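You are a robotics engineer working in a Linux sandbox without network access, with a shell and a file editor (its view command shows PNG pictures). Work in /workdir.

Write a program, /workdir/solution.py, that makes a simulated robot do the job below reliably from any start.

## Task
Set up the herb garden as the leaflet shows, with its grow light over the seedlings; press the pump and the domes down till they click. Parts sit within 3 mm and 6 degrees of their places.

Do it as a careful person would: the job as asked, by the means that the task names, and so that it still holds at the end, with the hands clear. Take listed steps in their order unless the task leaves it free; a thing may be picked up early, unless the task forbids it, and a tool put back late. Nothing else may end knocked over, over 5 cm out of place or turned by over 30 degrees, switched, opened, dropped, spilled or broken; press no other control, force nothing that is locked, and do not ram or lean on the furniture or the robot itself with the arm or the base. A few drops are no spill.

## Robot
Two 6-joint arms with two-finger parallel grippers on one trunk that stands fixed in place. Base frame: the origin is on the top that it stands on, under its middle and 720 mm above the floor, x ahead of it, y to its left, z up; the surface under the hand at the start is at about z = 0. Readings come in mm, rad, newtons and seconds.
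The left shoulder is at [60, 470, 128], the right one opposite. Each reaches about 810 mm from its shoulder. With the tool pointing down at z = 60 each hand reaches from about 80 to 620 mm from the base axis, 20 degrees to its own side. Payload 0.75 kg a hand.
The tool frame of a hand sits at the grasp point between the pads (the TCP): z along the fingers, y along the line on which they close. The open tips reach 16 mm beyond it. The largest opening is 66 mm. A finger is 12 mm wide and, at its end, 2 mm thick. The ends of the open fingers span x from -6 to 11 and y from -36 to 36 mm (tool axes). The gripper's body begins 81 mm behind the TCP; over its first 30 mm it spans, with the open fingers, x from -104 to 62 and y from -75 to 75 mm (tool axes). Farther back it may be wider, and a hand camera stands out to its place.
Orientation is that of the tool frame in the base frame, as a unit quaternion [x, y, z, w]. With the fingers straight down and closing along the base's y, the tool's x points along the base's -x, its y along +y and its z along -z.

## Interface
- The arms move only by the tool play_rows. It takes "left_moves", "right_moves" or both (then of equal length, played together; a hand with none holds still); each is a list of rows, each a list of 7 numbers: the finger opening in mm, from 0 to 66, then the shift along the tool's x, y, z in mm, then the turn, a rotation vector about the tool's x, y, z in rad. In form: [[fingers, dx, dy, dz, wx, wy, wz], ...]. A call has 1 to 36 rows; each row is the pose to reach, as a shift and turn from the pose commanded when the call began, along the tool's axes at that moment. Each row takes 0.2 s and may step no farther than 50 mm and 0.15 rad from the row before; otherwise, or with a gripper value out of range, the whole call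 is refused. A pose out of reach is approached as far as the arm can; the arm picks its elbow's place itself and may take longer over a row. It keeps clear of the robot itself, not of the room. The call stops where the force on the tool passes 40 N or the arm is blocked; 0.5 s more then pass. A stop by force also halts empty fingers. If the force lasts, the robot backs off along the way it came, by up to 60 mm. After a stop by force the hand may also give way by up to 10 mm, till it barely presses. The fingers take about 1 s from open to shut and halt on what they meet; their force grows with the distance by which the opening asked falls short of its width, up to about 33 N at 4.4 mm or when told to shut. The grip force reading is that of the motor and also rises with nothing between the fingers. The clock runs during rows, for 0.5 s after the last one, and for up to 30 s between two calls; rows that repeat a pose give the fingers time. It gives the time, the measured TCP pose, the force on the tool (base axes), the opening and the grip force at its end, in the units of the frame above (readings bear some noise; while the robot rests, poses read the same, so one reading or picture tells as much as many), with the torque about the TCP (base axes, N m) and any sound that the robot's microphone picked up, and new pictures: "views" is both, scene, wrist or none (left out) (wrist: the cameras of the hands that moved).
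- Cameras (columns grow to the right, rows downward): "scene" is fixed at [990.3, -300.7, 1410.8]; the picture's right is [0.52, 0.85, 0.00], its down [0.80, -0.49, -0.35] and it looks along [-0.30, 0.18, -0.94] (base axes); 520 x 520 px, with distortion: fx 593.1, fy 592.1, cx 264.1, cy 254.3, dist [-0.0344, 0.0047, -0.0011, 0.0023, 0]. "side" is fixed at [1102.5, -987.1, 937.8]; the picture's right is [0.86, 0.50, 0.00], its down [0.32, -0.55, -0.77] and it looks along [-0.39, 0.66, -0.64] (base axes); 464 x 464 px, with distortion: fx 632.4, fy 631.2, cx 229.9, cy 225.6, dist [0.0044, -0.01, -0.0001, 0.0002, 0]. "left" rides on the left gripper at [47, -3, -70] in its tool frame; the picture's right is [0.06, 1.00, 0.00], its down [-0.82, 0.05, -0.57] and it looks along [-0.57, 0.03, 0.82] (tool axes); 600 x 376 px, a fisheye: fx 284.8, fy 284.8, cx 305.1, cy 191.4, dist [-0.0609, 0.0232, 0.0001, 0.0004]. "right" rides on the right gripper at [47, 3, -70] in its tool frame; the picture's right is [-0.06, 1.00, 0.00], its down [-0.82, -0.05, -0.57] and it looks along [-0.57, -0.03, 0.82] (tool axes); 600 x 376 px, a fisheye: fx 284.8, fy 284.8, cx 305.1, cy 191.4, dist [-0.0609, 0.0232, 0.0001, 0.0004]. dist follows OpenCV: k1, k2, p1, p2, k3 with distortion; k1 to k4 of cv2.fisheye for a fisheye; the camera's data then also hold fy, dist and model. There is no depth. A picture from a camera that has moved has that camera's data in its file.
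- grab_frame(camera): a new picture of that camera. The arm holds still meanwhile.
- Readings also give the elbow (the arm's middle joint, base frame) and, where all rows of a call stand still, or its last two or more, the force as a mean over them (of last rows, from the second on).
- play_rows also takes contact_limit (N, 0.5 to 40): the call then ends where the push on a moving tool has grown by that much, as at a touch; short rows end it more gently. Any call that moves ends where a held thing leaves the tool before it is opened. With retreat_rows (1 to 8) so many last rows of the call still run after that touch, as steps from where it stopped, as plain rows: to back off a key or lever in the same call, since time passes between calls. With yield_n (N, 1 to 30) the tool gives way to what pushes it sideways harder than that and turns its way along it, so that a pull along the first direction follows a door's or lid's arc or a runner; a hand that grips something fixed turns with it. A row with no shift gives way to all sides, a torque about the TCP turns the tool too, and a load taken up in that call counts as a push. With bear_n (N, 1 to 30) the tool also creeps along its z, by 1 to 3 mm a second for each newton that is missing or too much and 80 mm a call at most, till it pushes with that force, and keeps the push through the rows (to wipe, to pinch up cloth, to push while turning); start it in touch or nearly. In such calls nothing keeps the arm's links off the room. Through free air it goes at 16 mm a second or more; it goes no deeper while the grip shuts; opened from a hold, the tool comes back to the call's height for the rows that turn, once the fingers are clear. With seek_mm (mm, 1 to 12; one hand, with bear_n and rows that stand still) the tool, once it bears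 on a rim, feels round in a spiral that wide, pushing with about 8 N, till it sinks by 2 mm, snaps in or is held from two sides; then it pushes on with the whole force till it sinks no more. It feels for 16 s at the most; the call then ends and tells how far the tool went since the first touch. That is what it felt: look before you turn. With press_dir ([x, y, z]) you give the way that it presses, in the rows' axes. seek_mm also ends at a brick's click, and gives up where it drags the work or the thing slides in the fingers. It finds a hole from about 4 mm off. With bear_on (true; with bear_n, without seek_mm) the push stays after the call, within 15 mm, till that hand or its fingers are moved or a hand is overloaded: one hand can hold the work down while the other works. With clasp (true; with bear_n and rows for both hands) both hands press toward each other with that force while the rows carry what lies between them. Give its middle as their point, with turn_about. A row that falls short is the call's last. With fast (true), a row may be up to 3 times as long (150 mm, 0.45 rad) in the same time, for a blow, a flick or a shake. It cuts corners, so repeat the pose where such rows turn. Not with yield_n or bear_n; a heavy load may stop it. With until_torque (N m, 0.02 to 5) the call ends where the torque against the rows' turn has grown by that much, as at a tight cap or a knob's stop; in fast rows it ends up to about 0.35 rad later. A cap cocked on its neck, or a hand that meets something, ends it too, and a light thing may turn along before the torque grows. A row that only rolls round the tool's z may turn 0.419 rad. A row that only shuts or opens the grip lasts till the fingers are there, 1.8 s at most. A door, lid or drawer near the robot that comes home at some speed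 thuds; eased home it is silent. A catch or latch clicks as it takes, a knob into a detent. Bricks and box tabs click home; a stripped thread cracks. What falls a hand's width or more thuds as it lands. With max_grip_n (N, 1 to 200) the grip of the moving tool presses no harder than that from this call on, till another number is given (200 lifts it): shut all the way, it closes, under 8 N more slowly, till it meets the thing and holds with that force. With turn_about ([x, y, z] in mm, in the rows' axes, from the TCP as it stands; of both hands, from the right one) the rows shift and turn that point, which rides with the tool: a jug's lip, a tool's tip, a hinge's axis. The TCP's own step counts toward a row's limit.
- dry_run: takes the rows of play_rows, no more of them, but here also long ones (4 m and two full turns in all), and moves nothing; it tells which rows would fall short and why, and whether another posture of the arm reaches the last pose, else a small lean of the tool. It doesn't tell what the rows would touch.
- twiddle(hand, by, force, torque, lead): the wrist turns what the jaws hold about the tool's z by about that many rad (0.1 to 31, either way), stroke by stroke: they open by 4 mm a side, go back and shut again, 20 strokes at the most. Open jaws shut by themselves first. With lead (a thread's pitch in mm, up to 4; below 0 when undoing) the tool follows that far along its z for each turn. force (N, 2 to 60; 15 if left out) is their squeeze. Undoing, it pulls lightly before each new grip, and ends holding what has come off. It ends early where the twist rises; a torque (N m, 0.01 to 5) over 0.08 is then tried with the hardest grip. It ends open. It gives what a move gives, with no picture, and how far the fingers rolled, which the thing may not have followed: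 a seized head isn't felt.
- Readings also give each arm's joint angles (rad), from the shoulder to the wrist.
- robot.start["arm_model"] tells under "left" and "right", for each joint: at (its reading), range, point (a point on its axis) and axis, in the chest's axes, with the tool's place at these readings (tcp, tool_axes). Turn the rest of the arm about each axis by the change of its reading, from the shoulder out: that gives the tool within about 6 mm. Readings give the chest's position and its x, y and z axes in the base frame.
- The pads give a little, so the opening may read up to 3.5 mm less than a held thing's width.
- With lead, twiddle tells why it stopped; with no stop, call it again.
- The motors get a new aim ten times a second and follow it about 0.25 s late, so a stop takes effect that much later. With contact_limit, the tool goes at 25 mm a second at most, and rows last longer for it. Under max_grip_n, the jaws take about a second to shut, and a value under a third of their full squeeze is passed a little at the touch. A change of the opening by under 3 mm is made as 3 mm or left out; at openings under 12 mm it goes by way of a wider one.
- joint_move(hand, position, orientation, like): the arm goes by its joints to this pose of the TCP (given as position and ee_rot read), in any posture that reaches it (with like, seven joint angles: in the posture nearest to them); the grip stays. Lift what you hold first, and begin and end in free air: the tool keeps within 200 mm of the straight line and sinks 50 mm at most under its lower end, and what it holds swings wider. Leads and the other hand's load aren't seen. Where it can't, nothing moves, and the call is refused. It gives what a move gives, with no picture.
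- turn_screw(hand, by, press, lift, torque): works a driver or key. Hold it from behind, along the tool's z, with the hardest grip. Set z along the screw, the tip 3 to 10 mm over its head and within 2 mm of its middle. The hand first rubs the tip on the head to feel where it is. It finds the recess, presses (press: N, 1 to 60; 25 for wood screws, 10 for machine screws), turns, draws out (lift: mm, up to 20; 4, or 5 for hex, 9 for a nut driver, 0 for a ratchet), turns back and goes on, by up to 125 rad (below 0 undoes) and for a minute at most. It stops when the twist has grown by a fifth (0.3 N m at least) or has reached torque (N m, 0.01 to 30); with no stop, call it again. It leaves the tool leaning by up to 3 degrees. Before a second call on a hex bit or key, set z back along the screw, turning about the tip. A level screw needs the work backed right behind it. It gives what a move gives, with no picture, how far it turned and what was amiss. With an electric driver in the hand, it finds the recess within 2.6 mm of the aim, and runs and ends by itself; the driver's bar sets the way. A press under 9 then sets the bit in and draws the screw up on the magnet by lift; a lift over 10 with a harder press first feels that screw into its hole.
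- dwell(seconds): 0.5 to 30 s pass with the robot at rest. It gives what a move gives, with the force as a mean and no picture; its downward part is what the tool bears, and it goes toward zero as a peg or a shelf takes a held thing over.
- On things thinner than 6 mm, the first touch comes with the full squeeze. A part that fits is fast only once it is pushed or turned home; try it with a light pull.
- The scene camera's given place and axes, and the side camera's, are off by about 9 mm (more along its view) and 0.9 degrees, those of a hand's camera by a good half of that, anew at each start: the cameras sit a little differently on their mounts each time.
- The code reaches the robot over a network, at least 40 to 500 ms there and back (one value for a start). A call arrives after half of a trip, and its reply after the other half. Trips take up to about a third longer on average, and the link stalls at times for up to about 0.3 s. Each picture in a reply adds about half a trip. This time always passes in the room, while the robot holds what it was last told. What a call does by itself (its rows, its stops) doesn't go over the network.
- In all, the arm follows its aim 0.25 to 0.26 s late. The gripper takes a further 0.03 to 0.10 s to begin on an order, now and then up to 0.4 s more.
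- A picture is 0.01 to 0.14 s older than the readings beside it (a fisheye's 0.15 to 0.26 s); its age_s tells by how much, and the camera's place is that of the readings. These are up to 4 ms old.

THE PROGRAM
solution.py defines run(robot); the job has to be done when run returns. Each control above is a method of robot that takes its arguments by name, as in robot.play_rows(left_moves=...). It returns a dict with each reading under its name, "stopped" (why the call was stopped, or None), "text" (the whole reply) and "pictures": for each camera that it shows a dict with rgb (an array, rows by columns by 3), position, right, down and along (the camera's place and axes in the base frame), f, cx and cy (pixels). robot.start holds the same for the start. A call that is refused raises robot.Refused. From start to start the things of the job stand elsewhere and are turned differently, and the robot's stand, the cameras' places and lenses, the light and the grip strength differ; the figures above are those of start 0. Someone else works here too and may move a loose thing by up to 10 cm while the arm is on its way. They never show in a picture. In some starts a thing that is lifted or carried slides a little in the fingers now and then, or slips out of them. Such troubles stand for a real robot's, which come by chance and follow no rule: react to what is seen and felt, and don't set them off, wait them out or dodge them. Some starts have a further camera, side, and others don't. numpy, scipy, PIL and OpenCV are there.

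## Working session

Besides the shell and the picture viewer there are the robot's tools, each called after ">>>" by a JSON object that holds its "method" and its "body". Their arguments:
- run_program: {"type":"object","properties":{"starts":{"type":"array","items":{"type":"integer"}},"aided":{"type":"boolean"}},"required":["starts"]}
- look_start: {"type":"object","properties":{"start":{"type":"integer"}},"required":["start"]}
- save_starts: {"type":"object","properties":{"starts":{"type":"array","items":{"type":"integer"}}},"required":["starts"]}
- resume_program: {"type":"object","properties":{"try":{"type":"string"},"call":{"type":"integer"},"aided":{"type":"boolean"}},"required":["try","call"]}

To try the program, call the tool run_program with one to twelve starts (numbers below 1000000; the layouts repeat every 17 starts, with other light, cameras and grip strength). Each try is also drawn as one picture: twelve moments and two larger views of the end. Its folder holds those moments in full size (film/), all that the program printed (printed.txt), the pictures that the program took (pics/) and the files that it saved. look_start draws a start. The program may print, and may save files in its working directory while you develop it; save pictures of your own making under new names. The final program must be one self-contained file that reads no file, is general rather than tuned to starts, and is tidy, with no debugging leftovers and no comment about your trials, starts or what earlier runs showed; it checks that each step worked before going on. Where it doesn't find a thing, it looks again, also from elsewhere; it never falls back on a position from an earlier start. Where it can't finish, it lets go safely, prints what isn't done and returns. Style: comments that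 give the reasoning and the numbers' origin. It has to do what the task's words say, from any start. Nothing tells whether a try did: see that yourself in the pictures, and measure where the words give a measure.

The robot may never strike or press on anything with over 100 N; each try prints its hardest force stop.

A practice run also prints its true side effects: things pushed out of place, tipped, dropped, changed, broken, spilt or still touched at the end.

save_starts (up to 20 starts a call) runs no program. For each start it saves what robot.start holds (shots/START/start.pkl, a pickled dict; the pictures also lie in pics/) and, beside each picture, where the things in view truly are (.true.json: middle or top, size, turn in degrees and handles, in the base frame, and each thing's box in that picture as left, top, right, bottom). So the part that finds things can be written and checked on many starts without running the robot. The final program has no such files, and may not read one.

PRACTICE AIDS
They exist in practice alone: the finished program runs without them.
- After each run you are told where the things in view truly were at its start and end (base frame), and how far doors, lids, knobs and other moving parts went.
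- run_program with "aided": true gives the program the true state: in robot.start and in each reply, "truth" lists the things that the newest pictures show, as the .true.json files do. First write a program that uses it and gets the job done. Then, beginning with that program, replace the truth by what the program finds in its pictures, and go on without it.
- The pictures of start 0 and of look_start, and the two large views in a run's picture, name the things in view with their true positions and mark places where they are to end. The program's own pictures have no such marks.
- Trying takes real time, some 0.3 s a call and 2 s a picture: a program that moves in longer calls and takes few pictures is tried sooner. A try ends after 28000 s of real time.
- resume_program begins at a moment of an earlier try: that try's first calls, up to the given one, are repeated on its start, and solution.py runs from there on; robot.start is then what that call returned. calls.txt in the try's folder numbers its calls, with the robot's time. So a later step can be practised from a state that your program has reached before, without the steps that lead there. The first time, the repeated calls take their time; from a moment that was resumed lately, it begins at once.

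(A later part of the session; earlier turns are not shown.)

```bash
cd /workdir; cat src/40_arm.py src/50_shapes.py src/60_vision.py
```

```text
# -------------------------------------------------------------------- arms
# A joint is a spring with dry friction: it trails a moving command by a fixed angle, and inside
# that band it creeps toward the command. So each command leads its joint by the band, and comes
# back to the middle at the end. The bands and the sag are measured on this arm, in degrees.

BAND = np.array([0.12, 1.15, 0.45, 0.12, 0.25, 0.1]) * DEG
CREEP_ROWS = np.array([25, 100, 7, 10, 7, 15])                  # the creep's time constants, in rows
STIFFNESS = np.array([43.0, 265, 227, 10, 37, 10]) * 1000       # N mm / rad
OPEN = 66.0


def sag(q):
    """How far the arm's weight holds the joints off their command."""
    reach = UPPER_LENGTH * np.sin(q[1] + CRANK) + FOREARM * np.sin(q[1] + q[2])
    return np.array([0, 0.004 * (reach - 115), 0.45, 0, 0.03, 0]) * DEG


def steps_between(a, b, shift, angle):
    """How many steps of at most this shift and angle lie between two poses."""
    twist = twist_to(a, b)
    return int(np.ceil(max(norm(twist[3:]) / shift, norm(twist[:3]) / angle, 1e-9)))


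def line(start, goal, step):
    """Poses on the straight line after start, up to the goal."""
    count = steps_between(start, goal, step, step / 300)
    twist = twist_to(start, goal)
    return np.array([twisted(start, twist * k / count) for k in range(1, count + 1)])


class Arm:
    """One arm. Its joints (q) and poses are the true ones, as far as it is calibrated."""

    def __init__(self, robot, side):
        self.robot, self.side = robot, side
        self.errors = np.zeros(12)
        self.asked = OPEN
        self.held = None               # the thing in the hand, and its pose in the tool's frame
        self.in_hand = None
        self.note(robot.start)
        self.mount = inverse(self.tool) @ View(side, robot.start["pictures"][side]).pose
        self.command = self.reading - sag(self.reading)

    def note(self, reply):
        axes = Rotation.from_quat(reply[self.side + "_ee_rot"]).as_matrix()
        mirror = -1 if self.side == "left" else 1
        angles = np.delete(reply[self.side + "_joint angles"], 2) * [mirror, 1, 1, mirror, 1, mirror]
        # Pose and joint angles each bear their own noise, so their mean is the better reading.
        from_pose = joints_for(self.side, pose(reply[self.side + "_position"], axes))
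        self.reading = np.where(np.abs(from_pose - angles) < DEG, (from_pose + angles) / 2, angles)
        self.opening = reply[self.side + "_width"]
        self.force = np.array(reply[self.side + "_ft_force"])
        self.reply = reply

    @property
    def q(self):
        return self.reading + self.errors[:6]

    @property
    def tool(self):
        return forward(self.side, self.q)

    @property
    def camera(self):
        """The camera's pose in the tool's frame."""
        return twisted(self.mount, self.errors[6:])

    def look(self):
        reply = self.robot.grab_frame(camera=self.side)
        view = View(self.side, reply["pictures"][self.side])
        view.q, view.opening = self.reading, self.opening
        self.locate(view)
        return view

    def locate(self, view):
        view.tool = forward(self.side, view.q + self.errors[:6])
        view.pose = view.tool @ self.camera

    def send(self, commands, **options):
        """Play these joint commands as rows; gives why the robot stopped, if it did."""
        start = last = forward(self.side, self.command)
        rows = []
        for command in commands:
            goal = forward(self.side, command)
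            count = steps_between(last, goal, 48, 0.144)
            twist = twist_to(last, goal)
            for k in range(1, count + 1):
                row = inverse(start) @ twisted(last, twist * k / count)
                rows.append([float(v) for v in (self.asked, *row[:3, 3], *turn_of(row[:3, :3]))])
            last = goal
        self.note(self.robot.play_rows(**{self.side + "_moves": rows}, **options))
        self.command = self.reading - sag(self.reading) if self.reply["stopped"] else commands[-1]
        return self.reply["stopped"]

    def follow(self, path, free=True, **options):
        """Go through these joint angles, one for each row. In free air the arm then counts as at rest."""
        for first in range(0, len(path), 22):
            part = np.asarray(path[first:first + 22]) - self.errors[:6]
            rest = part - np.array([sag(q) for q in part])
            speed = np.diff(np.vstack([self.reading, part]), axis=0)
            lead = np.clip(speed * CREEP_ROWS * len(part) / (len(part) + 1.5), -BAND, BAND)
            stopped = self.send([*(rest + lead), rest[-1] + lead[-1], rest[-1]], **options)
            if stopped:
                return stopped
            if free:
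                self.command = self.command + 0.6 * (self.reading - part[-1])
        return None

    def straight(self, goal, step=12, **options):
        path = joints_for(self.side, line(self.tool, goal, step))
        if np.isnan(path).any():
            raise Trouble("a place is out of the arm's reach")
        return self.follow(path, **options)

    def settle(self, goal, within=0.6):
        """Correct what a move left over."""
        for _ in range(5):
            twist = twist_to(self.tool, goal)
            if norm(twist[3:]) < within and norm(twist[:3]) < within / 120:
                return
            self.straight(goal)

    def fingers(self, opening, **options):
        self.asked = float(np.clip(opening, 0, OPEN))
        self.send([self.command] * 2, **options)


# ------------------------------------------------------------------ shapes

COLOURS = ["dark", "white", "glass", "peat", "mint", "leaf", "red", "blue", "metal"]


class Shape:
    """A rigid thing as convex solids, for collisions and for what hides what, and as edges to fit."""

    def __init__(self):
        self.planes = np.zeros((0, 4))      # outward normal and offset of each face, solid by solid
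        self.starts = []                    # each solid's first face
        self.colours = []                   # and its colour
        self.corners = np.zeros((0, 3))
        self.skin = np.zeros((0, 3))        # points on the surface, for when the thing is moved
        # For each point on an edge: place, direction, the two faces' normals, the radius of its
        # rounding, colour, the solid that it belongs to, and whether it shows only as an outline.
        self.edges = np.zeros((0, 16))

    def solid(self, corners, colour="dark", pitch=10):
        hull = ConvexHull(corners)
        self.starts.append(len(self.planes))
        self.colours.append(COLOURS.index(colour))
        self.planes = np.vstack([self.planes, np.unique(hull.equations.round(4), axis=0)])
        self.corners = np.vstack([self.corners, corners])
        points = []
        for a, b, c in hull.points[hull.simplices]:
            count = int(max(norm(b - a), norm(c - a), norm(c - b)) / pitch * 2) + 1
            i, j = np.triu_indices(count + 1)
            points.append(a + np.outer(i, b - a) / count + np.outer(count - j, c - a) / count)
        points = np.vstack([hull.points[hull.vertices], *points])
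        self.skin = np.vstack([self.skin, points[np.unique(np.round(points / pitch), axis=0, return_index=True)[1]]])
        return self

    def edge(self, points, direction, normal_a, normal_b, colour, rounding=0.0, smooth=False, owner=None):
        vectors = np.broadcast_arrays(points, direction, normal_a, normal_b)
        rest = [rounding, COLOURS.index(colour), len(self.starts) - 1 if owner is None else owner, smooth]
        self.edges = np.vstack([self.edges, np.c_[np.hstack(vectors), np.tile(rest, (len(points), 1))]])

    def box(self, low, high, colour="dark", rounding=0.0, solid=True, spacing=None, pitch=10):
        ends = np.array([low, high], float)
        if solid:
            self.solid(np.array(list(itertools.product(*ends.T))), colour, pitch)
        for along in range(3) if spacing else ():
            length = ends[1, along] - ends[0, along]
            count = max(1, round((length - 2 * rounding) / spacing))
            for side_a, side_b in itertools.product((0, 1), repeat=2):
                a, b = (along + 1) % 3, (along + 2) % 3
                normal_a, normal_b = np.eye(3)[a] * (2 * side_a - 1), np.eye(3)[b] * (2 * side_b - 1)
                points = np.zeros((count, 3))
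                points[:, along] = ends[0, along] + rounding + (length - 2 * rounding) * (np.arange(count) + 0.5) / count
                points[:, a], points[:, b] = ends[side_a, a], ends[side_b, b]
                self.edge(points - rounding * (normal_a + normal_b), np.eye(3)[along], normal_a, normal_b,
                          colour, rounding, owner=None if solid else -1)
        return self

    def revolved(self, profile, colour, centre=(0, 0), solid=True, rings=None, rounding=0.0):
        """A body round an upright axis; the profile lists (radius, height) from the bottom up."""
        profile, centre = np.array(profile, float), np.r_[centre, 0]
        if solid:
            angles = np.arange(12) * np.pi / 6
            self.solid(np.array([centre + [1.02 * r * np.cos(a), 1.02 * r * np.sin(a), z] for r, z in profile for a in angles]), colour)
        owner = None if solid else -1
        slopes = unit(np.diff(profile, axis=0))
        normals = np.vstack([[0, -1], slopes[:, ::-1] * [1, -1], [0, 1]])

        def spun(vector, angles):
            return np.c_[vector[0] * np.cos(angles), vector[0] * np.sin(angles), np.full(len(angles), vector[1])]

        for k in range(len(profile)) if rings is None else rings:
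            count = int(np.clip(2.5 * profile[k, 0], 16, 48))
            angles = np.arange(count) * 2 * np.pi / count
            inset = rounding * (normals[k] + normals[k + 1]) / (1 + normals[k] @ normals[k + 1])
            self.edge(centre + spun(profile[k] - inset, angles), spun([1, 0], angles + np.pi / 2), spun(normals[k], angles),
                      spun(normals[k + 1], angles), colour, rounding, 0 < k < len(profile) - 1, owner)
        angles = np.arange(36) * np.pi / 18
        for k, slope in enumerate(slopes):
            count = round(norm(profile[k + 1] - profile[k]) / 3.5)
            for share in (np.arange(count) + 0.5) / max(count, 1):
                self.edge(centre + spun(profile[k] + share * (profile[k + 1] - profile[k]), angles), spun(slope, angles),
                          spun(normals[k + 1], angles - np.pi / 36), spun(normals[k + 1], angles + np.pi / 36), colour, 0, True, owner)
        return self

    def round_hole(self, centre, radius, face, colour):
        """The rim of a hole in a face that looks up (1) or down (-1)."""
        count = int(np.clip(2.5 * radius, 16, 40))
        angles = np.arange(count) * 2 * np.pi / count
        out = np.c_[np.cos(angles), np.sin(angles), np.zeros(count)]
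        self.edge(centre + radius * out, np.cross(Z, out), -out, face * Z, colour)
        return self

    def square_hole(self, centre, half, colour, spacing, owner=None):
        for out in (X, -X, Y, -Y):
            along = np.cross(Z, out)
            reach, length = np.abs(out[:2]) @ half, np.abs(along[:2]) @ half - 1.5
            count = round(2 * length / spacing)
            points = centre + reach * out + np.outer((2 * np.arange(count) + 1) / count - 1, along) * length
            self.edge(points, along, -out, Z, colour, owner=owner)
        return self

    def distance(self, points):
        """At least how far points lie outside the shape."""
        return np.maximum.reduceat(points @ self.planes[:, :3].T + self.planes[:, 3], self.starts, axis=-1).min(-1)

    def crossings(self, eye, points):
        """Where the lines from the eye (0) through the points (1) enter each solid; inf for a miss."""
        slope = (points - eye) @ self.planes[:, :3].T + 1e-9
        at = -(self.planes[:, :3] @ eye + self.planes[:, 3]) / slope
        enter = np.maximum.reduceat(np.where(slope < 0, at, 0), self.starts, axis=1)
        leave = np.minimum.reduceat(np.where(slope > 0, at, np.inf), self.starts, axis=1)
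        return np.where(enter < leave, enter, np.inf)


class Thing:
    """A shape at a pose."""

    def __init__(self, kind, frame, shape=None):
        self.kind, self.pose = kind, frame
        self.shape = shape or SHAPES[kind]
        self.middle = (self.shape.corners.min(0) + self.shape.corners.max(0)) / 2
        self.radius = norm(self.shape.corners - self.middle).max()

    @property
    def centre(self):
        return apply(self.pose, self.middle)

    def distance(self, points, cap):
        """How far the points lie outside; only distances under the cap are worked out."""
        result = np.full(points.shape[:-1], float(cap))
        low, high = self.shape.corners.min(0) - cap, self.shape.corners.max(0) + cap
        own = local(self.pose, points)
        near = ((own > low) & (own < high)).all(-1)
        if near.any():
            result[near] = np.minimum(self.shape.distance(own[near]), cap)
        return result

    def in_sight_lines(self, eye, points):
        rays, to_middle = unit(points - eye), self.centre - eye
        along = np.maximum(rays @ to_middle, 0)
        return to_middle @ to_middle - along ** 2 < self.radius ** 2


# ------------------------------------------------------------------ vision

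def ramp(value, zero, one):
    return np.clip((value - zero) / (one - zero), 0, 1)


def likeness(colour, tint):
    """How much (0 to 1) tints look like a colour. A tint is log(red / green), log(blue / green) and
    the brightness over that of the table, whose wood reads about (0.25, -0.31, 1)."""
    red, blue, bright = tint[..., 0], tint[..., 1], tint[..., 2]
    warm = red - blue
    grey = ramp(warm, 0.26, 0.1) * ramp(red, -0.26, -0.16) * ramp(blue, 0.35, 0.2)
    if colour == "dark":
        return grey * ramp(bright, 1.15, 0.85)
    if colour == "white":
        return grey * ramp(bright, 0.7, 1.1)
    if colour == "glass":
        return ramp(warm, 0.42, 0.22) * ramp(red, -0.26, -0.16) * ramp(bright, 0.7, 1.1)
    if colour == "peat":
        return ramp(warm, 0.08, 0.2) * ramp(warm, 0.6, 0.42) * ramp(bright, 0.9, 0.62)
    if colour == "mint":
        return ramp(red, -0.12, -0.26) * ramp(blue, -0.46, -0.34) * ramp(blue, 0.02, -0.07)
    if colour == "leaf":
        return ramp(red, -0.12, -0.3) * ramp(blue, -0.32, -0.48)
    if colour == "red":
        return ramp(red, 0.42, 0.7)
    if colour == "blue":
        return ramp(blue, 0.18, 0.36) * ramp(red, -0.1, -0.25)
    return np.full(red.shape, 0.5)      # bare metal mirrors whatever is near


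def tints(view):
    """The picture's tints, with the camera's colour cast and exposure taken out by the table's wood."""
    if "tints" not in view.cache:
        logs = np.log(cv2.GaussianBlur(view.rgb.astype(np.float32), (0, 0), 0.7) + 6)
        tint = np.stack([logs[..., 0] - logs[..., 1], logs[..., 2] - logs[..., 1], np.exp(logs[..., 1])], -1)
        some = tint[::6, ::6].reshape(-1, 3)
        wood = some[(some[:, 0] > 0.1) & (some[:, 0] < 0.45) & (some[:, 1] < -0.15)]
        tint[..., :2] -= view.cast
        tint[..., 2] /= np.clip(np.median(wood[:, 2]), 80, 150) if len(wood) > 100 else 115
        view.cache["tints"] = tint
    return view.cache["tints"]


def sample(image, pixels):
    flat = pixels.reshape(-1, pixels.shape[-2], 2).astype(np.float32)
    values = cv2.remap(image, flat, None, cv2.INTER_LINEAR, borderMode=cv2.BORDER_REPLICATE)
    return values.reshape(pixels.shape[:-1] + image.shape[2:])


def in_picture(view, points, border=4):
    seen = local(view.pose, points)
    pixels = view.pixels_of(seen)
    inside = ((pixels > border) & (pixels < np.array(view.rgb.shape[1::-1]) - border - 1)).all(-1)
    return inside & (seen[..., 2] > 0.57 * norm(seen))      # the fisheye's circle ends at about 58 degrees


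def hidden(eye, points, things):
    """Which points the things hide from the eye."""
    result = np.zeros(len(points), bool)
    for thing in things:
        near = thing.in_sight_lines(eye, points) & ~result
        if near.any():
            entry = thing.shape.crossings(local(thing.pose, eye), local(thing.pose, points[near])).min(1)
            result[near] = (1 - entry) * norm(points[near] - eye) > 2
    return result


def contour(shape, frame, view, others):
    """The visible points of a shape's edges: their places, the directions across them (outward),
    their colours, and whether the same colour lies beyond."""
    eye = local(frame, view.place)
    edges = shape.edges
    sight = unit(eye - edges[:, :3])
    facing_a, facing_b = np.sum(edges[:, 6:9] * sight, 1), np.sum(edges[:, 9:12] * sight, 1)
    crease = (np.minimum(facing_a, facing_b) > 0.15) & (edges[:, 15] == 0) & (edges[:, 12] < 1)
    chosen = np.flatnonzero(((facing_a > 0) != (facing_b > 0)) | crease)
    edges, sight, crease = edges[chosen], sight[chosen], crease[chosen]
    out = np.cross(edges[:, 3:6], sight)
    usable = norm(out) > 0.3
    out = unit(out) * np.sign(np.sum(out * (edges[:, 6:9] + edges[:, 9:12]), 1))[:, None]
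    points = edges[:, :3] + out * edges[:, 12:13]
    entry = shape.crossings(eye, points + out * np.where(crease, 0, 1.0)[:, None])
    entry[edges[:, 14:15] == np.arange(entry.shape[1])] = np.inf
    usable &= (entry.min(1) - 1) * norm(points - eye) > np.where(crease, -1.5, 0.5)
    alike = crease | (np.isfinite(entry.min(1)) & (np.array(shape.colours)[entry.argmin(1)] == edges[:, 13]))
    points, out = apply(frame, points), out @ frame[:3, :3].T
    usable &= in_picture(view, points)
    margin = out * (3 * norm(points - view.place) / view.focal[0])[:, None]
    for probe in (points + margin, points - margin):
        usable[usable] = ~hidden(view.place, probe[usable], others)
    return points[usable], out[usable], edges[usable, 13].astype(int), alike[usable], chosen[usable]


def edge_offsets(view, points, out, colours, alike, reach):
    """How far outward (mm) of each contour point the picture's edge lies, the size of a pixel there,
    and how clear (0 to 1) the edge is. The search goes so many mm either way."""
    pixel = norm(points - view.place) / view.focal[0]
    span = max(2.5, reach / np.median(pixel))
    step = max(0.5, span / 16)
    offsets = np.arange(-round((span + 2) / step), round((span + 2) / step) + 1) * step
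    tint = sample(tints(view), view.project(points[:, None] + out[:, None] * (pixel[:, None] * offsets)[..., None]))
    like = np.zeros(tint.shape[:2])
    for colour in set(colours):
        like[colours == colour] = likeness(COLOURS[colour], tint[colours == colour])
    root = np.sqrt(tint[..., 2:]) * np.exp(0.5 * np.concatenate([tint[..., :2], 0 * tint[..., :1]], -1))
    gap = max(1, round(1.75 / step))
    slope = norm(np.gradient(root, axis=1))[:, gap:-gap] / step
    inside, outside = like[:, :-2 * gap], like[:, 2 * gap:]
    fitting = np.where(alike[:, None], 0.4 * np.maximum(inside, outside), inside * (1 - 0.7 * outside))
    clear = slope / (slope + 0.04) * fitting
    peak = (slope[:, 1:-1] >= slope[:, :-2]) & (slope[:, 1:-1] > slope[:, 2:])
    offsets = offsets[gap:-gap]
    score = clear[:, 1:-1] * peak * np.exp(-0.5 * (offsets[1:-1] / span) ** 2)
    rows, best = np.arange(len(points)), score.argmax(1) + 1
    before, at, after = slope[rows, best - 1], slope[rows, best], slope[rows, best + 1]
    fine = np.clip(0.5 * (before - after) / np.minimum(before - 2 * at + after, -1e-9), -0.5, 0.5)
    return (offsets[best] + fine * step) * pixel, pixel, clear[rows, best] * (score.max(1) > 0)
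```

```bash
cd /workdir; cat geo.py; echo ------; cat e1.py; echo -----; cat dev.py dv.py build.py mont.py; cat /tmp/t.py
```

```text
# offline geometry fit
from dv import *
def finger_shape(opening):
    s=Shape()
    for sg in(1,-1):
        g=opening/2
        s.solid(np.array([[x,sg*(g+y),z] for z,xs,ys in((16,(-4,9),(0,2)),(0,(-9,12),(0.5,8)),(-42,(-25,23),(4,26)),(-55,(-30,28),(5,27)),(-80,(-24,24),(5,27))) for x in xs for y in ys]))
    return s
def tank(p):
    s=Shape(); L,W,H,w=p['L'],p['W'],p['H'],p['w']
    s.box((-L+2,-W+2,0),(L-2,W-2,p['floor']),'white')
    for sg in(1,-1):
        s.box((-L+1,*sorted((sg*(W-w+.5),sg*(W-.5)))[:1],0),(L-1,max(sg*(W-w+.5),sg*(W-.5)),H-.5),'white')
        s.box((min(sg*(L-w+.5),sg*(L-.5)),-W+1,0),(max(sg*(L-w+.5),sg*(L-.5)),W-1,H-.5),'white')
    n=len(s.edges); s.box((-L,-W,0),(L,W,H),'white',solid=False,spacing=7)
    e=s.edges[n:]; s.edges=np.vstack([s.edges[:n],e[(np.abs(e[:,5])<.5)&(e[:,2]>5)&((np.abs(e[:,0])<L-6)|(np.abs(e[:,1])<W-6))]])
    s.square_hole(np.array([0,0,H]),np.array([L-w,W-w]),'white',7,-1)
    a=p['so']; s.box((p['sx']-a,p['sy']-a,0),(p['sx']+a,p['sy']+a,p['sh']),'white',rounding=.9,spacing=3.9)
    s.square_hole(np.array([p['sx'],p['sy'],p['sh']]),np.array([p['si']]*2),'white',3.1)
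    s.box((p['px']-p['pl'],p['py']-p['pw'],p['floor']),(p['px']+p['pl'],p['py']+p['pw'],p['ph']),'mint',spacing=3.9)
    s.square_hole(np.array([p['px'],p['py'],p['ph']]),np.array([p['pl'],p['pw']])-p['pt'],'mint',3.1)
    s.revolved([(p['tr'],p['floor']),(p['tr'],p['th'])],'red',(p['tx'],p['ty']))
    s.round_hole(np.array([p['tx'],p['ty'],p['th']]),p['ti'],1,'red')
    return s
def pump(p):
    return Shape().box((-p['L'],-p['W'],0),(p['L'],p['W'],p['H']),'dark',rounding=p['ro'],spacing=2.9).revolved([(p['r'],p['H']),(p['r'],p['top'])],'blue',(p['nx'],p['ny']))
def float_(p):
    return Shape().revolved([(p['R'],0),(p['R'],p['h'])],'white',rounding=1.5).revolved([(p['r'],p['h']),(p['r'],p['top'])],'red',rounding=2.5)
def pot(p):
    return Shape().revolved([(p['r0'],0),(p['r1'],p['f0'])],'dark').revolved([(p['rf'],p['f0']),(p['rf'],p['f1'])],'dark').revolved([(p['rc0'],p['f1']),(p['rc'],p['H'])],'dark').round_hole(Z*p['H'],p['ri'],1,'dark')
def plug(p):
    return Shape().revolved([(p['r0'],0),(p['r1'],p['z1']),(p['r2'],p['H'])],'peat',rounding=1)
def dome(p):
    return Shape().revolved([(p['r0'],0),(p['r1'],p['z1']),(p['r2'],p['z2']),(p['r3'],p['z3'])],'glass',solid=False,rings=[0,1,2]).revolved([(p['rk'],p['z3']),(p['rk'],p['H'])],'mint',rounding=1)
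def deck(p):
    s=Shape().box((-p['L'],-p['W'],0),(p['L'],p['W'],p['t']),'mint',spacing=7)
    for z,f in((0,-1),(p['t'],1)):
        for k in(-1,0,1): s.round_hole(np.array([k*p['pitch']+p['hx'],p['hy'],z]),p['R'],f,'mint')
        s.round_hole(np.array([p['sx'],p['sy'],z]),p['r'],f,'mint')
    for sg in(1,-1): s.box((sg*p['tx']-p['tt'],p['ty']-p['tw'],p['t']),(sg*p['tx']+p['tt'],p['ty']+p['tw'],p['H']),'mint',rounding=.9,spacing=3.9)
    return s
def light(p):  # post along z, foot at origin, bar along +x
    return Shape().box((-p['a'],-p['a'],0),(p['a'],p['a'],p['h']),'metal',spacing=6.1).box((-p['b0'],-p['bw'],p['h']),(p['b1'],p['bw'],p['H']),'white',rounding=1.5,spacing=6.1)
def overlay(shape,F,v,P,size,others=(),reach=3,gamma=.8,out=320):
    a=unit(v.place-P); r=unit(np.cross(Z,a)); G=pose(P,np.array([r,np.cross(a,r),a]).T)
    im=zoom(v,P,size,out,gamma=gamma); pts,o,c,al,_=contour(shape,F,v,others)
    if len(pts):
        d,px,cl=edge_offsets(v,pts,o,c,al,reach)
        def pr(Q):
            l=local(G,Q); e=local(G,v.place); h=e+(l-e)*(e[2]/(e[2]-l[:,2]))[:,None]; return (np.c_[h[:,0]+size,size-h[:,1]]*out/2/size).astype(int)
        for a_,b_,k,x in zip(pr(pts),pr(pts+o*d[:,None]),cl,al):
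            if k>.1: cv2.line(im,tuple(a_),tuple(b_),(0,0,255))
            cv2.circle(im,tuple(a_),1,(255,255,0) if x else (0,255,255),-1)
    return im
def fit(make,p,groups,free,sched=(6,4,3,2,1.5,1.2,1,1),stand=None,viewsd=0.5):
    """groups: list of [pose, views, standing?]"""
    names=list(free); p=dict(p); allv=[v for g in groups for v in g[1]]; nv=len(allv); VT=np.zeros((nv,3)); p0=dict(p)
    for reach in sched:
        S=make(p); dS=[]
        for k in names:
            for h in(1e-3,-1e-3):
                e=make({**p,k:p[k]+h}).edges
                if e.shape==S.edges.shape: dS.append((e[:,[0,1,2,12]]-S.edges[:,[0,1,2,12]])/h); break
        N=len(names)+6*len(groups)+3*nv; H=np.zeros((N,N)); b=np.zeros(N); res=[]; iv=0
        for gi,(F,views,st) in enumerate(groups):
            o=len(names)+6*gi
            for v in views:
                Fv=shifted(F,VT[iv]); ov=len(names)+6*len(groups)+3*iv; iv+=1
                pts,out,c,al,idx=contour(S,Fv,v,[Thing('f',v.tool,finger_shape(v.opening))]+getattr(v,'others',[]))
                if not len(pts): continue
                d,px,cl=edge_offsets(v,pts,out,c,al,reach); J=np.zeros((len(pts),N))
                for k,e in enumerate(dS): J[:,k]=np.sum((e[idx,:3]@F[:3,:3].T)*out,1)+e[idx,3]
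                J[:,o:o+3]=np.cross(pts-F[:3,3],out); J[:,o+3:o+6]=out; J[:,ov:ov+3]=out
                w=cl/(px**2+.1)/(1+(d/(reach*.4))**2); H+=J.T@(J*w[:,None]); b+=J.T@(w*d); res+=list(d[cl>.2])
            if st is not None:
                t=np.cross(F[:3,2],Z); H[o,o]+=1e8; H[o+1,o+1]+=1e8; b[o:o+2]+=1e8*t[:2]
                if st is not True: H[o+5,o+5]+=1e3; b[o+5]+=1e3*(st-F[2,3])
        dg=np.r_[[.3]*len(names),([100]*3+[.01]*3)*len(groups),[viewsd**-2]*3*nv]; b[-3*nv:]-=VT.ravel()/viewsd**2; b[:len(names)]+=.3*np.array([p0[k]-p[k] for k in names])
        x=np.linalg.solve(H+np.diag(dg),b); VT+=x[-3*nv:].reshape(-1,3)
        for k,n in enumerate(names): p[n]+=x[k]
        for gi,g in enumerate(groups): g[0]=twisted(g[0],x[len(names)+6*gi:][:6])
    print(make.__name__,{k:round(float(p[k]),1) for k in p},'res %.2f'%(1.48*np.median(np.abs(res))),'view sd',VT.std(0))
    for g in groups: print('   at',g[0][:3,3],'yaw %.1f tilt %.1f'%(np.arctan2(g[0][1,0],g[0][0,0])/DEG,angle_between(g[0][:3,2],Z)/DEG))
    return p
def relocate(D,E):
    for v in D['views']:
        if v.name in SIDES:
            v.tool=forward(v.name,v.q+E[v.name][:6]); v.pose=v.tool@twisted(D['mounts'][v.name],E[v.name][6:])
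        v.cast=np.array([-.02,0.])
------
def spheres(opening):
    s=[]
    for sg in(1,-1):
        for z,r in((10,8),(-5,10),(-25,16),(-48,22),(-70,28)): s.append([0,sg*(opening/2+r*0.6),z,r])
    for x in(-85,-50,0,42):
        for y in((-15,15) if x<-20 else (-55,0,55)): s.append([x,y,-100,26])
    s+=[[47,0,-75,24],[-85,0,-125,30],[0,0,-140,50],[-45,0,-135,40],[0,0,-190,45]]
    return np.array(s)
def body(side,q):
    T,p,a=chain(side,q); s=spheres(66)
    l=[[*(p[2]+(p[4]-p[2])*k),42] for k in(0,.25,.5,.75)]
    return np.vstack([np.c_[apply(T,s[:,:3]),s[:,3]],l])
class W: pass
def clear(side,q):
    if np.isnan(q).any() or (q<JOINT_LOW+.05).any() or (q>JOINT_HIGH-.05).any() or q[4]<0.2 or q[2]<0.55: return -99
    b=body(side,q); d=(b[:,2]-b[:,3]).min()
    for c,R,h in W.boxes:
        e=np.abs((b[:,:3]-c)@R)-h
        d=min(d,(norm(np.maximum(e,0))+np.minimum(e.max(1),0)-b[:,3]).min())
    c,R=W.leaf; l=(b[:,:3]-c)@R   # wedge
    d=min(d,(np.max([np.abs(l[:,0])-210,l[:,2]-266,(-l[:,1]-96+l[:,2]*0.55)*0.87,l[:,1]-97],0)-b[:,3]).min())
    o=W.arms['left' if side=='right' else 'right']; ob=body(o.side,o.q)
    d=min(d,(norm(b[:,None,:3]-ob[None,:,:3])-b[:,None,3]-ob[None,:,3]).min()-5)
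    return d
def jpath(side,a,b):
    n=max(steps_between(forward(side,a),forward(side,b),36,0.11),int(np.abs(b-a).max()/0.11)+1)
    return [a+(b-a)*k/n for k in range(1,n+1)]
def go(arm,q,tag=''):
    s=arm.side; rng=W.rng; need=min(10,clear(s,arm.q)-1)
    cands=[[q]]+[[joints_for(s,shifted(arm.tool,Z*h)),joints_for(s,shifted(forward(s,q),Z*h))  ,q] for h in(40,80,130)]+[[(arm.q+q)/2+[0,-k,0,0,0,0],q] for k in(.15,.3,.5)]
    for way in cands:
        if np.isnan(way).any(): continue
        path=[]; a=arm.q
        for b in way: path+=jpath(s,a,b); a=b
        if all(clear(s,p)>need for p in path):
            st=arm.follow(path); e0=(arm.q-q)/DEG
            log(tag,s,len(path),'dq',(q-path[max(-2,-len(path))])/DEG,'err',e0,twist_to(forward(s,q),arm.tool)[3:],st)
            W.moves.append((s,np.array(path),arm.q))
            return True
    log(tag,'no path'); return False
def aimed(arm,target,dist,prev,pix=(305,120),lean=(0,70),n=150,roll=3.0):
    s=arm.side; best=None; v=View(s,arm.robot.start['pictures'][s]); ray=arm.camera[:3,:3]@v.bearings(np.array(pix,float)); rng=W.rng
    d=target-SHOULDER[s]; h0=np.arctan2(d[1],d[0])
    for k in range(n):
        dh=rng.uniform(-1.2,1.2); R=hand_axes(h0+dh,rng.uniform(*lean)*DEG,rng.uniform(-roll,roll))
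        T=pose(target-R@(arm.camera[:3,3]+ray*dist*rng.uniform(.95,1.2)),R); q=joints_for(s,T)
        if clear(s,q)<14 or abs(q[3])>1.5: continue
        w=R@ray
        sc=min([angle_between(w,p) for p in prev]+[0.9])-0.06*np.abs(q-arm.q).max()
        if best is None or sc>best[0]: best=(sc,q,w)
    if best: prev.append(best[2]); return best[1]
def shoot(arm,tag):
    v=arm.look(); d=pack(v); d['tag']=tag; o=W.arms['left' if arm.side=='right' else 'right']; d['other']=(o.reading,o.opening); W.shots.append(d); return v
def study(arm,target,dist,count,tag,**kw):
    prev=[]
    for k in range(count):
        q=aimed(arm,np.array(target,float),dist,prev,**kw)
        if q is not None and go(arm,q,tag): shoot(arm,tag)
def world(robot):
    W.rng=np.random.default_rng(1); W.shots=[]; W.moves=[]; W.boxes=[(np.array([317,-760,0.]),np.eye(3),np.array([45,265,165.]))]
    W.truth=robot.start['truth']
    for t in W.truth:
        c=np.array(t['centre']); R=rot_z(t['yaw']*DEG); h=np.array(t['size'])/2
        if 'leaflet' in t['name']:
            if R[0,1]>0: R=R@rot_z(np.pi)
            W.leaf=(c*[1,1,0],R); continue
        if t['name']=='grow light': h=np.array([119,106,9.])
        elif t['tilt']>20: h=np.array([38,38,28.])
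        elif t['tilt']>0: h=h+[3,3,8]
        W.boxes.append((c,R,h))
    W.arms={s:Arm(robot,s) for s in SIDES}
    return W.arms['left'],W.arms['right']
def park(arm):
    sg=1 if arm.side=='left' else -1
    return go(arm,joints_for(arm.side,pose([330,sg*470,260],hand_axes(0,0))),'park')
# waist(inward +), reach of tcp, height, lean heading off the waist, lean, roll
SURVEY=[(0,380,240,0,10,0),(-5,520,200,0,25,0),(12,430,300,0,20,150),(25,560,230,35,35,60),(35,430,220,-40,15,-50),
        (45,600,260,0,55,0),(42,520,210,0,10,-100),(28,330,330,0,45,0),(20,500,190,-55,30,-150),(8,450,260,50,40,100),(20,360,200,0,-10,170),(15,600,220,0,40,20)]
def calibrate(L,R):
    views=[]
    park(L); park(R)
    for arm in(L,R):
        sg=-1 if arm.side=='left' else 1
        for w,r,z,dh,le,ro in SURVEY:
            w,dh,le,ro=sg*w*DEG,sg*dh*DEG,le*DEG,sg*ro*DEG
            q=joints_for(arm.side,pose(SHOULDER[arm.side]*[1,1,0]+[r*np.cos(w),r*np.sin(w),z],hand_axes(w+dh,le,ro-dh)))
            if clear(arm.side,q)>12 and go(arm,q,'cal'): views.append(shoot(arm,'cal'))
            else: log('skip',q/DEG,clear(arm.side,q))
        park(arm)
    free={}
    for s in SIDES:
        ch=np.max([cv2.blur(v.rgb,(3,3))[...,0].astype(int)-cv2.blur(v.rgb,(3,3))[...,2] for v in views if v.name==s],0)
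        free[s]=cv2.erode((ch>30).astype(np.uint8),np.ones((9,9),np.uint8))
    t=time.time()
    E,u=adjust(views,[features(v,free[v.name]) for v in views],{a.side:a.mount for a in(L,R)})
    for a in(L,R): a.errors=E[a.side]; log(a.side,a.errors*([1/DEG]*9+[1]*3))
    log('unsure',u,time.time()-t)
def things(name): return [t for t in W.truth if name in t['name']]
def run(robot):
    tm=watchdog(1500)
    L,R=world(robot)
    try:
        r=robot.grab_frame(camera='left'); log(r.keys(),r['text'])
        calibrate(L,R)
        for c in('scene','side'):
            d=pack(View(c,robot.grab_frame(camera=c)['pictures'][c])); d['tag']='fixed'; W.shots.append(d)
        # fine steps
        T=pose([480,-130,200],hand_axes(0.7,0.5)); go(R,joints_for('right',T))
        for d in([0,0,0],[0,0,1],[0,0,-1],[1,0,0],[-1,0,0],[0,1,0],[0,-1,0],[0,0,3],[0,0,-3],[3,0,0],[-3,0,0],[0,3,0],[0,-3,0],[0,0,-30],[0,0,30]):
            a=R.tool; q0=R.q; g=shifted(a,d); R.straight(g); log('step',d,R.tool[:3,3]-a[:3,3],'want',(joints_for('right',g)-q0)/DEG,'got',(R.q-q0)/DEG)
        a=R.tool; R.note(robot.dwell(seconds=5)); log('creep',R.tool[:3,3]-a[:3,3]); R.follow([R.q])
        tank=things('tank')[0]; Tt=pose(np.array(tank['centre'])*[1,1,0],rot_z(tank['yaw']*DEG))
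        for t in things('pot')[:3]: study(R,t['centre'],150,4,'pot')
        study(R,things('pump')[0]['centre'],140,6,'pump'); study(R,things('float')[0]['centre'],160,5,'float')
        t=things('garden deck')[0]; Td=pose(t['centre'],rot_z(t['yaw']*DEG))
        for x in(-90,90): study(R,apply(Td,[x,0,0]),140,4,'deck')
        study(R,apply(Tt,[-125,0,80]),130,5,'socket'); study(R,apply(Tt,[14,0,5]),190,6,'seat')
        lf=things('leaflet')[0]
        for x,z in((-60,190),(20,190),(100,60)):
            study(R,apply(pose(*W.leaf),[x,-96+z*.55,z]),170,2,'leaflet',n=400)
        park(R)
        study(L,apply(Tt,[110,-35,20]),170,6,'tube'); study(L,apply(Tt,[14,0,5]),190,3,'seat')
        for t in things('basil'): study(L,t['centre'],150,4,'seedling')
        for t in things('dome')[:2]: study(L,t['centre'],140,5,'dome')
        t=things('light')[0]
        for d in([-100,-110,0],[100,-110,0],[-100,110,0]): study(L,np.array(t['centre'])+d,140,3,'light')
        park(L)
        T=pose([420,-40,250],hand_axes(0.9,0.9,np.pi/2))
        for roll,op in((np.pi/2,66),(0,66),(np.pi/2,0)):
            T=pose([420,-40,260],hand_axes(0.9,0.9,roll)); go(R,joints_for('right',T)); R.fingers(op); R.fingers(op); shoot(R,'self')
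            study(L,apply(R.tool,[0,0,-50]),230,5,'hand',lean=(20,100),n=500); park(L)
        for op in(10,20,30,40,50,66): R.fingers(op); R.fingers(op); log(op,R.opening); shoot(R,'self')
    except Exception:
        log(traceback.format_exc())
    pickle.dump(dict(shots=W.shots,moves=W.moves,truth=W.truth,errors={s:W.arms[s].errors for s in SIDES},mounts={s:W.arms[s].mount for s in SIDES}),open('data.pkl','wb'))
    tm.cancel()
-----
# ---- development harness
import os, pickle, sys, threading, time, traceback
np.set_printoptions(linewidth=200, suppress=True, precision=2)
cv2.setNumThreads(1)
LOG = None
def log(*a):
    print(*a, file=LOG, flush=True)
def watchdog(sec):
    global LOG
    LOG = open('log.txt', 'w')
    tm = threading.Timer(sec, lambda: (log('WATCHDOG'), os._exit(3))); tm.daemon = True; tm.start()
    return tm
def pack(view):
    d = {k: v for k, v in view.__dict__.items() if k not in ('cache', 'rgb')}
    d['png'] = cv2.imencode('.png', view.rgb)[1]
    return d
def unpack(d):
    v = View.__new__(View); v.__dict__.update({k: x for k, x in d.items() if k != 'png'}); v.rgb = cv2.imdecode(d['png'], 1); v.cache = {}
    return v
from core import *
exec(open('/workdir/dev.py').read())
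from mont import mont
def load(run):
    D=pickle.load(open(f'/workdir/runs/{run}/data.pkl','rb')); D['views']=[unpack(d) for d in D['shots']]; return D
def bgr(v): return np.ascontiguousarray(v.rgb[...,::-1])
def plane(v,F,x0,x1,y0,y1,res,grid=10,label=True):
    """picture warped onto the xy plane of frame F; x right, y up"""
    xs=np.arange(x0,x1,1/res); ys=np.arange(y1,y0,-1/res); G=np.stack([*np.meshgrid(xs,ys),np.zeros((len(ys),len(xs)))],-1)
    p=v.project(apply(F,G)).astype(np.float32); im=cv2.remap(bgr(v),p[...,0],p[...,1],cv2.INTER_CUBIC)
    if grid:
        o=im.copy()
        for x in np.arange(np.ceil(x0/grid)*grid,x1,grid):
            u=int(round((x-x0)*res)); o[:,min(u,o.shape[1]-1)]=(255,255,0)
            if label: cv2.putText(im,'%g'%x,(u+1,im.shape[0]-3),0,.35,(0,255,255)); cv2.putText(o,'%g'%x,(u+1,im.shape[0]-3),0,.35,(0,255,255))
        for y in np.arange(np.ceil(y0/grid)*grid,y1,grid):
            u=int(round((y1-y)*res)); o[min(u,o.shape[0]-1)]=(255,255,0)
            if label: cv2.putText(im,'%g'%y,(1,u-2),0,.35,(0,255,255)); cv2.putText(o,'%g'%y,(1,u-2),0,.35,(0,255,255))
        im=cv2.addWeighted(im,.7,o,.3,0)
    return im
def zoom(v,P,size=45,out=380,up=Z,gamma=1):
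    """virtual pinhole view centred on P"""
    a=unit(v.place-P); r=unit(np.cross(up,a)); im=plane(v,pose(P,np.array([r,np.cross(a,r),a]).T),-size,size,-size,size,out/2/size,0)
    return (255*(im/255.)**gamma).astype(np.uint8)
def T(D,name): return [t for t in D['truth'] if name in t['name']]
import glob,sys
src=''.join(open(f).read() for f in sorted(glob.glob('/workdir/src/*.py')))
open('/workdir/core.py','w').write(src)
if len(sys.argv)>1:
    dev='' if sys.argv[1]=='final' else '\n\n'+open('/workdir/dev.py').read()+('' if sys.argv[1]=='dev' else '\n\n'+open(sys.argv[1]).read())
    open('/workdir/solution.py','w').write(src+dev)
import sys, cv2, numpy as np, os
def mont(ims, cols, out, scale=1.0, labels=None):
    ims=[cv2.resize(i,None,fx=scale,fy=scale,interpolation=cv2.INTER_CUBIC) if scale!=1 else i.copy() for i in ims]
    h=max(i.shape[0] for i in ims); w=max(i.shape[1] for i in ims)
    rows=(len(ims)+cols-1)//cols
    M=np.zeros((rows*h,cols*w,3),np.uint8)
    for k,i in enumerate(ims):
        i=np.ascontiguousarray(i)
        if labels: cv2.putText(i,str(labels[k]),(4,18),0,0.6,(0,255,255),2)
        M[k//cols*h:k//cols*h+i.shape[0],k%cols*w:k%cols*w+i.shape[1]]=i
    cv2.imwrite(out,M)
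if __name__=='__main__':
    out,cols,scale=sys.argv[1],int(sys.argv[2]),float(sys.argv[3])
    mont([cv2.imread(f) for f in sys.argv[4:]],cols,out,scale,[os.path.basename(f)[:-4] for f in sys.argv[4:]])
import sys; sys.path.insert(0,'/workdir')
from geo import *
D=load('005_start0'); V=D['views']; relocate(D,pickle.load(open('runs/005_start0/err.pkl','rb')))
tag=lambda t:[v for v in V if v.tag==t]
ims=[]; o=np.array([6,-3,3.5])
def show(make,p,G,mid,size,n=3,gamma=.8,sel=None):
    for F,vs,_ in G:
        for v in (vs[:n] if sel is None else [V[i] for i in sel]): ims.append(overlay(make(p),F,v,apply(F,mid),size,[Thing('f',v.tool,finger_shape(v.opening))],1.5,gamma))
def lying(c,yaw,tilt,h): 
    a=np.array([np.cos(yaw)*np.sin(tilt),np.sin(yaw)*np.sin(tilt),np.cos(tilt)]); return pose(c-a*h,rot_z(yaw)@rot_y(tilt))
p=dict(r0=15,r1=23,f0=40,f1=43,rf=27.5,rc0=24,rc=24,H=55,ri=21.5); P=tag('pot'); G=[]
for c,vs in(([633,-505,23],P[4:8]),([495,-522,23],P[8:12])):
    sc=[]
    for yaw in np.arange(72)*5*DEG:
        F=lying(o+c,yaw,76*DEG,27.5); sc.append((sum((lambda r:r[2].sum())(edge_offsets(v,*contour(pot(p),F,v,[])[:4],2)) for v in vs[:3]),yaw))
    G.append([lying(o+c,max(sc)[1],76*DEG,27.5),vs,None])
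G.append([pose(o+[510,-252,8]),[V[i] for i in(44,45,46,47,48,54)],True])
S=(3,3,2.5,2,2,1.5,1.5,1.2,1,1)
fit(pot,p,G,[],S); p=fit(pot,p,G,p,S); show(pot,p,G[:2],[0,0,27],42,3)
p=dict(r0=12.5,r1=19,z1=40,r2=19,H=55); P=tag('seedling'); G=[[pose(o+[543,306,8]),P[4:8],True],[pose(o+[626,422,0]),P[8:12],True]]; fit(plug,p,G,[],S); p=fit(plug,p,G,p,S); show(plug,p,G,[0,0,37],45,1)
p=dict(r0=26.5,r1=26.5,z1=32,r2=19,z2=46,r3=10,z3=50,rk=7,H=61); P=tag('dome'); G=[[pose(o+[461,238,8]),P[:5],True]]; fit(dome,p,G,[],S);p=fit(dome,p,G,p,S); show(dome,p,G,[0,0,30],42,4)
p=dict(L=120.5,W=53.5,t=4,pitch=70,hx=0,hy=0,R=24.5,sx=105,sy=-38,r=5.5,tx=111,ty=0,tt=2.5,tw=15,H=22); G=[[pose(o+[387,-341,15],rot_z(90*DEG)),tag('deck')+tag('cal')[12:],True]]; fit(deck,p,G,[],S); p=fit(deck,p,G,p,(4,4,3)+S); show(deck,p,G,[100,0,0],60,sel=[53,54,55])
p=dict(a=9,h=200,H=212,b0=9,b1=228,bw=9); R=rot_z(89*DEG)@rot_x(-90*DEG); F=pose(o+[456,287,17],R); F=shifted(F,-R@[109.5,0,106]); G=[[F,tag('light')+tag('cal')[:12],None]]; print(R)
fit(light,p,G,[],S); p=fit(light,p,G,p,S); show(light,p,G,[0,0,200],45,sel=[105,106]); show(light,p,G,[0,0,10],45,sel=[109])
p=dict(L=125,W=57.5,H=85,w=3,floor=3,so=14,si=10.5,sx=-139,sy=0,sh=85,px=0,py=0,pl=24,pw=19,ph=9,pt=3,tr=15,ti=12.5,th=28,tx=105,ty=-38)
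F=pose(o+[465,-40,0],rot_z(94*DEG))@pose([14,0,0]); vs=tag('socket')+tag('seat')+tag('tube')+tag('cal')
G=[[F,vs,True]]; fit(tank,p,G,[],S); p=fit(tank,p,G,[k for k in p if k not in('H','floor')],(4,4,3)+S)
show(tank,p,G,[-139,0,85],30,sel=[58,60]); show(tank,p,G,[0,0,5],40,sel=[62,80]); show(tank,p,G,[105,-38,20],40,sel=[75,78])
for s in SIDES: fit(tank,p,[[G[0][0],[v for v in vs if v.name==s],None]],[],S)
print('true',(pose([465,-40,0],rot_z(94*DEG))@pose([14,0,0]))[:3,3])
mont(ims,6,'view/b.png')
```

View /workdir/start0/pics/000_scene.png

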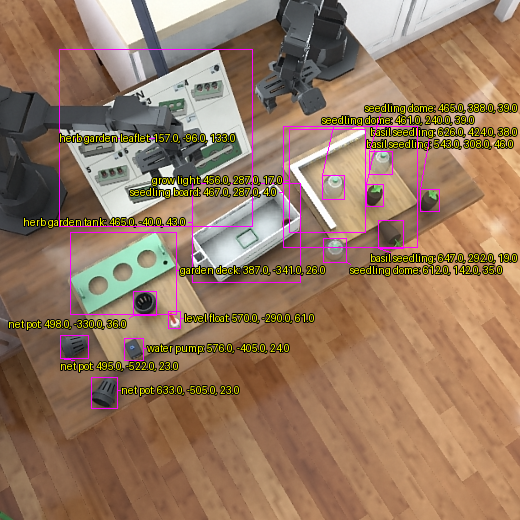

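```bash
cd /workdir; ls shots/0 shots/0/pics; cat shots/0/pics/*scene.true.json | head -c 5000; ls view pics | head -60
```

```text
shots/0:
pics
start.pkl

shots/0/pics:
000_left.json
000_left.png
000_left.true.json
000_right.json
000_right.png
000_right.true.json
000_scene.json
000_scene.png
000_scene.true.json
000_side.json
000_side.png
000_side.true.json
{"time_s": 0.0, "things": [{"name": "herb garden tank", "centre": [465.0, -40.0, 43.0], "size": [278.0, 115.0, 85.0], "yaw": 94.0, "tilt": 0, "foot_top_z": [0.0, 85.0], "box": [192, 183, 300, 282]}, {"name": "level float", "centre": [570.0, -290.0, 61.0], "size": [21.0, 21.0, 105.0], "yaw": 90.0, "tilt": 0, "foot_top_z": [8.0, 113.0], "box": [168, 311, 180, 328]}, {"name": "garden deck", "centre": [387.0, -341.0, 26.0], "size": [241.0, 107.0, 22.0], "yaw": 90.0, "tilt": 0, "foot_top_z": [15.0, 37.0], "box": [70, 232, 176, 314]}, {"name": "net pot", "centre": [498.0, -330.0, 36.0], "size": [56.0, 53.0, 55.0], "yaw": -78.0, "tilt": 0, "foot_top_z": [8.0, 63.0], "box": [133, 291, 156, 315]}, {"name": "basil seedling", "centre": [647.0, 292.0, 19.0], "size": [39.0, 39.0, 75.0], "yaw": -87.0, "tilt": 80, "foot_top_z": [-13.0, 51.0], "box": [378, 220, 403, 248]}, {"name": "net pot", "centre": [633.0, -505.0, 23.0], "size": [56.0, 53.0, 55.0], "yaw": -127.0, "tilt": 76, "foot_top_z": [-21.0, 66.0], "box": [91, 377, 117, 408]}, {"name": "basil seedling", "centre": [543.0, 308.0, 46.0], "size": [39.0, 39.0, 75.0], "yaw": 89.0, "tilt": 0, "foot_top_z": [8.0, 83.0], "box": [366, 184, 383, 206]}, {"name": "net pot", "centre": [495.0, -522.0, 23.0], "size": [56.0, 53.0, 55.0], "yaw": 164.0, "tilt": 76, "foot_top_z": [-21.0, 66.0], "box": [60, 335, 88, 358]}, {"name": "basil seedling", "centre": [626.0, 424.0, 38.0], "size": [39.0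, 39.0, 75.0], "yaw": -1.0, "tilt": 0, "foot_top_z": [0.0, 75.0], "box": [420, 189, 439, 211]}, {"name": "grow light", "centre": [456.0, 287.0, 17.0], "size": [237.0, 18.0, 212.0], "yaw": 89.0, "tilt": 90, "foot_top_z": [8.0, 26.0], "box": [289, 129, 365, 232]}, {"name": "water pump", "centre": [576.0, -405.0, 24.0], "size": [40.0, 30.0, 31.0], "yaw": 178.0, "tilt": 0, "foot_top_z": [8.0, 39.0], "box": [124, 338, 143, 360]}, {"name": "seedling dome", "centre": [461.0, 240.0, 39.0], "size": [55.0, 52.0, 61.0], "yaw": 89.0, "tilt": 0, "foot_top_z": [8.0, 69.0], "box": [322, 175, 344, 199]}, {"name": "seedling dome", "centre": [612.0, 142.0, 35.0], "size": [55.0, 52.0, 61.0], "yaw": -75.0, "tilt": 9, "foot_top_z": [-1.0, 70.0], "box": [323, 238, 346, 262]}, {"name": "seedling dome", "centre": [465.0, 388.0, 39.0], "size": [55.0, 52.0, 61.0], "yaw": 89.0, "tilt": 0, "foot_top_z": [8.0, 69.0], "box": [369, 151, 392, 174]}, {"name": "herb garden leaflet", "centre": [157.0, -96.0, 133.0], "size": [420.0, 193.0, 265.0], "yaw": 91.0, "tilt": 0, "foot_top_z": [0.0, 265.0], "box": [59, 49, 252, 226]}, {"name": "seedling board", "centre": [467.0, 287.0, 4.0], "size": [260.0, 280.0, 8.0], "yaw": 89.0, "tilt": 0, "foot_top_z": [0.0, 8.0], "box": [283, 126, 417, 247]}]}pics:

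view:
a.png
all0.png
all1.png
all2.png
b.png
s0.png
s1.png
s10.png
s11.png
s12.png
s13.png
s14.png
s15.png
s16.png
s2.png
s3.png
s4.png
s5.png
s6.png
s7.png
s8.png
s9.png
```

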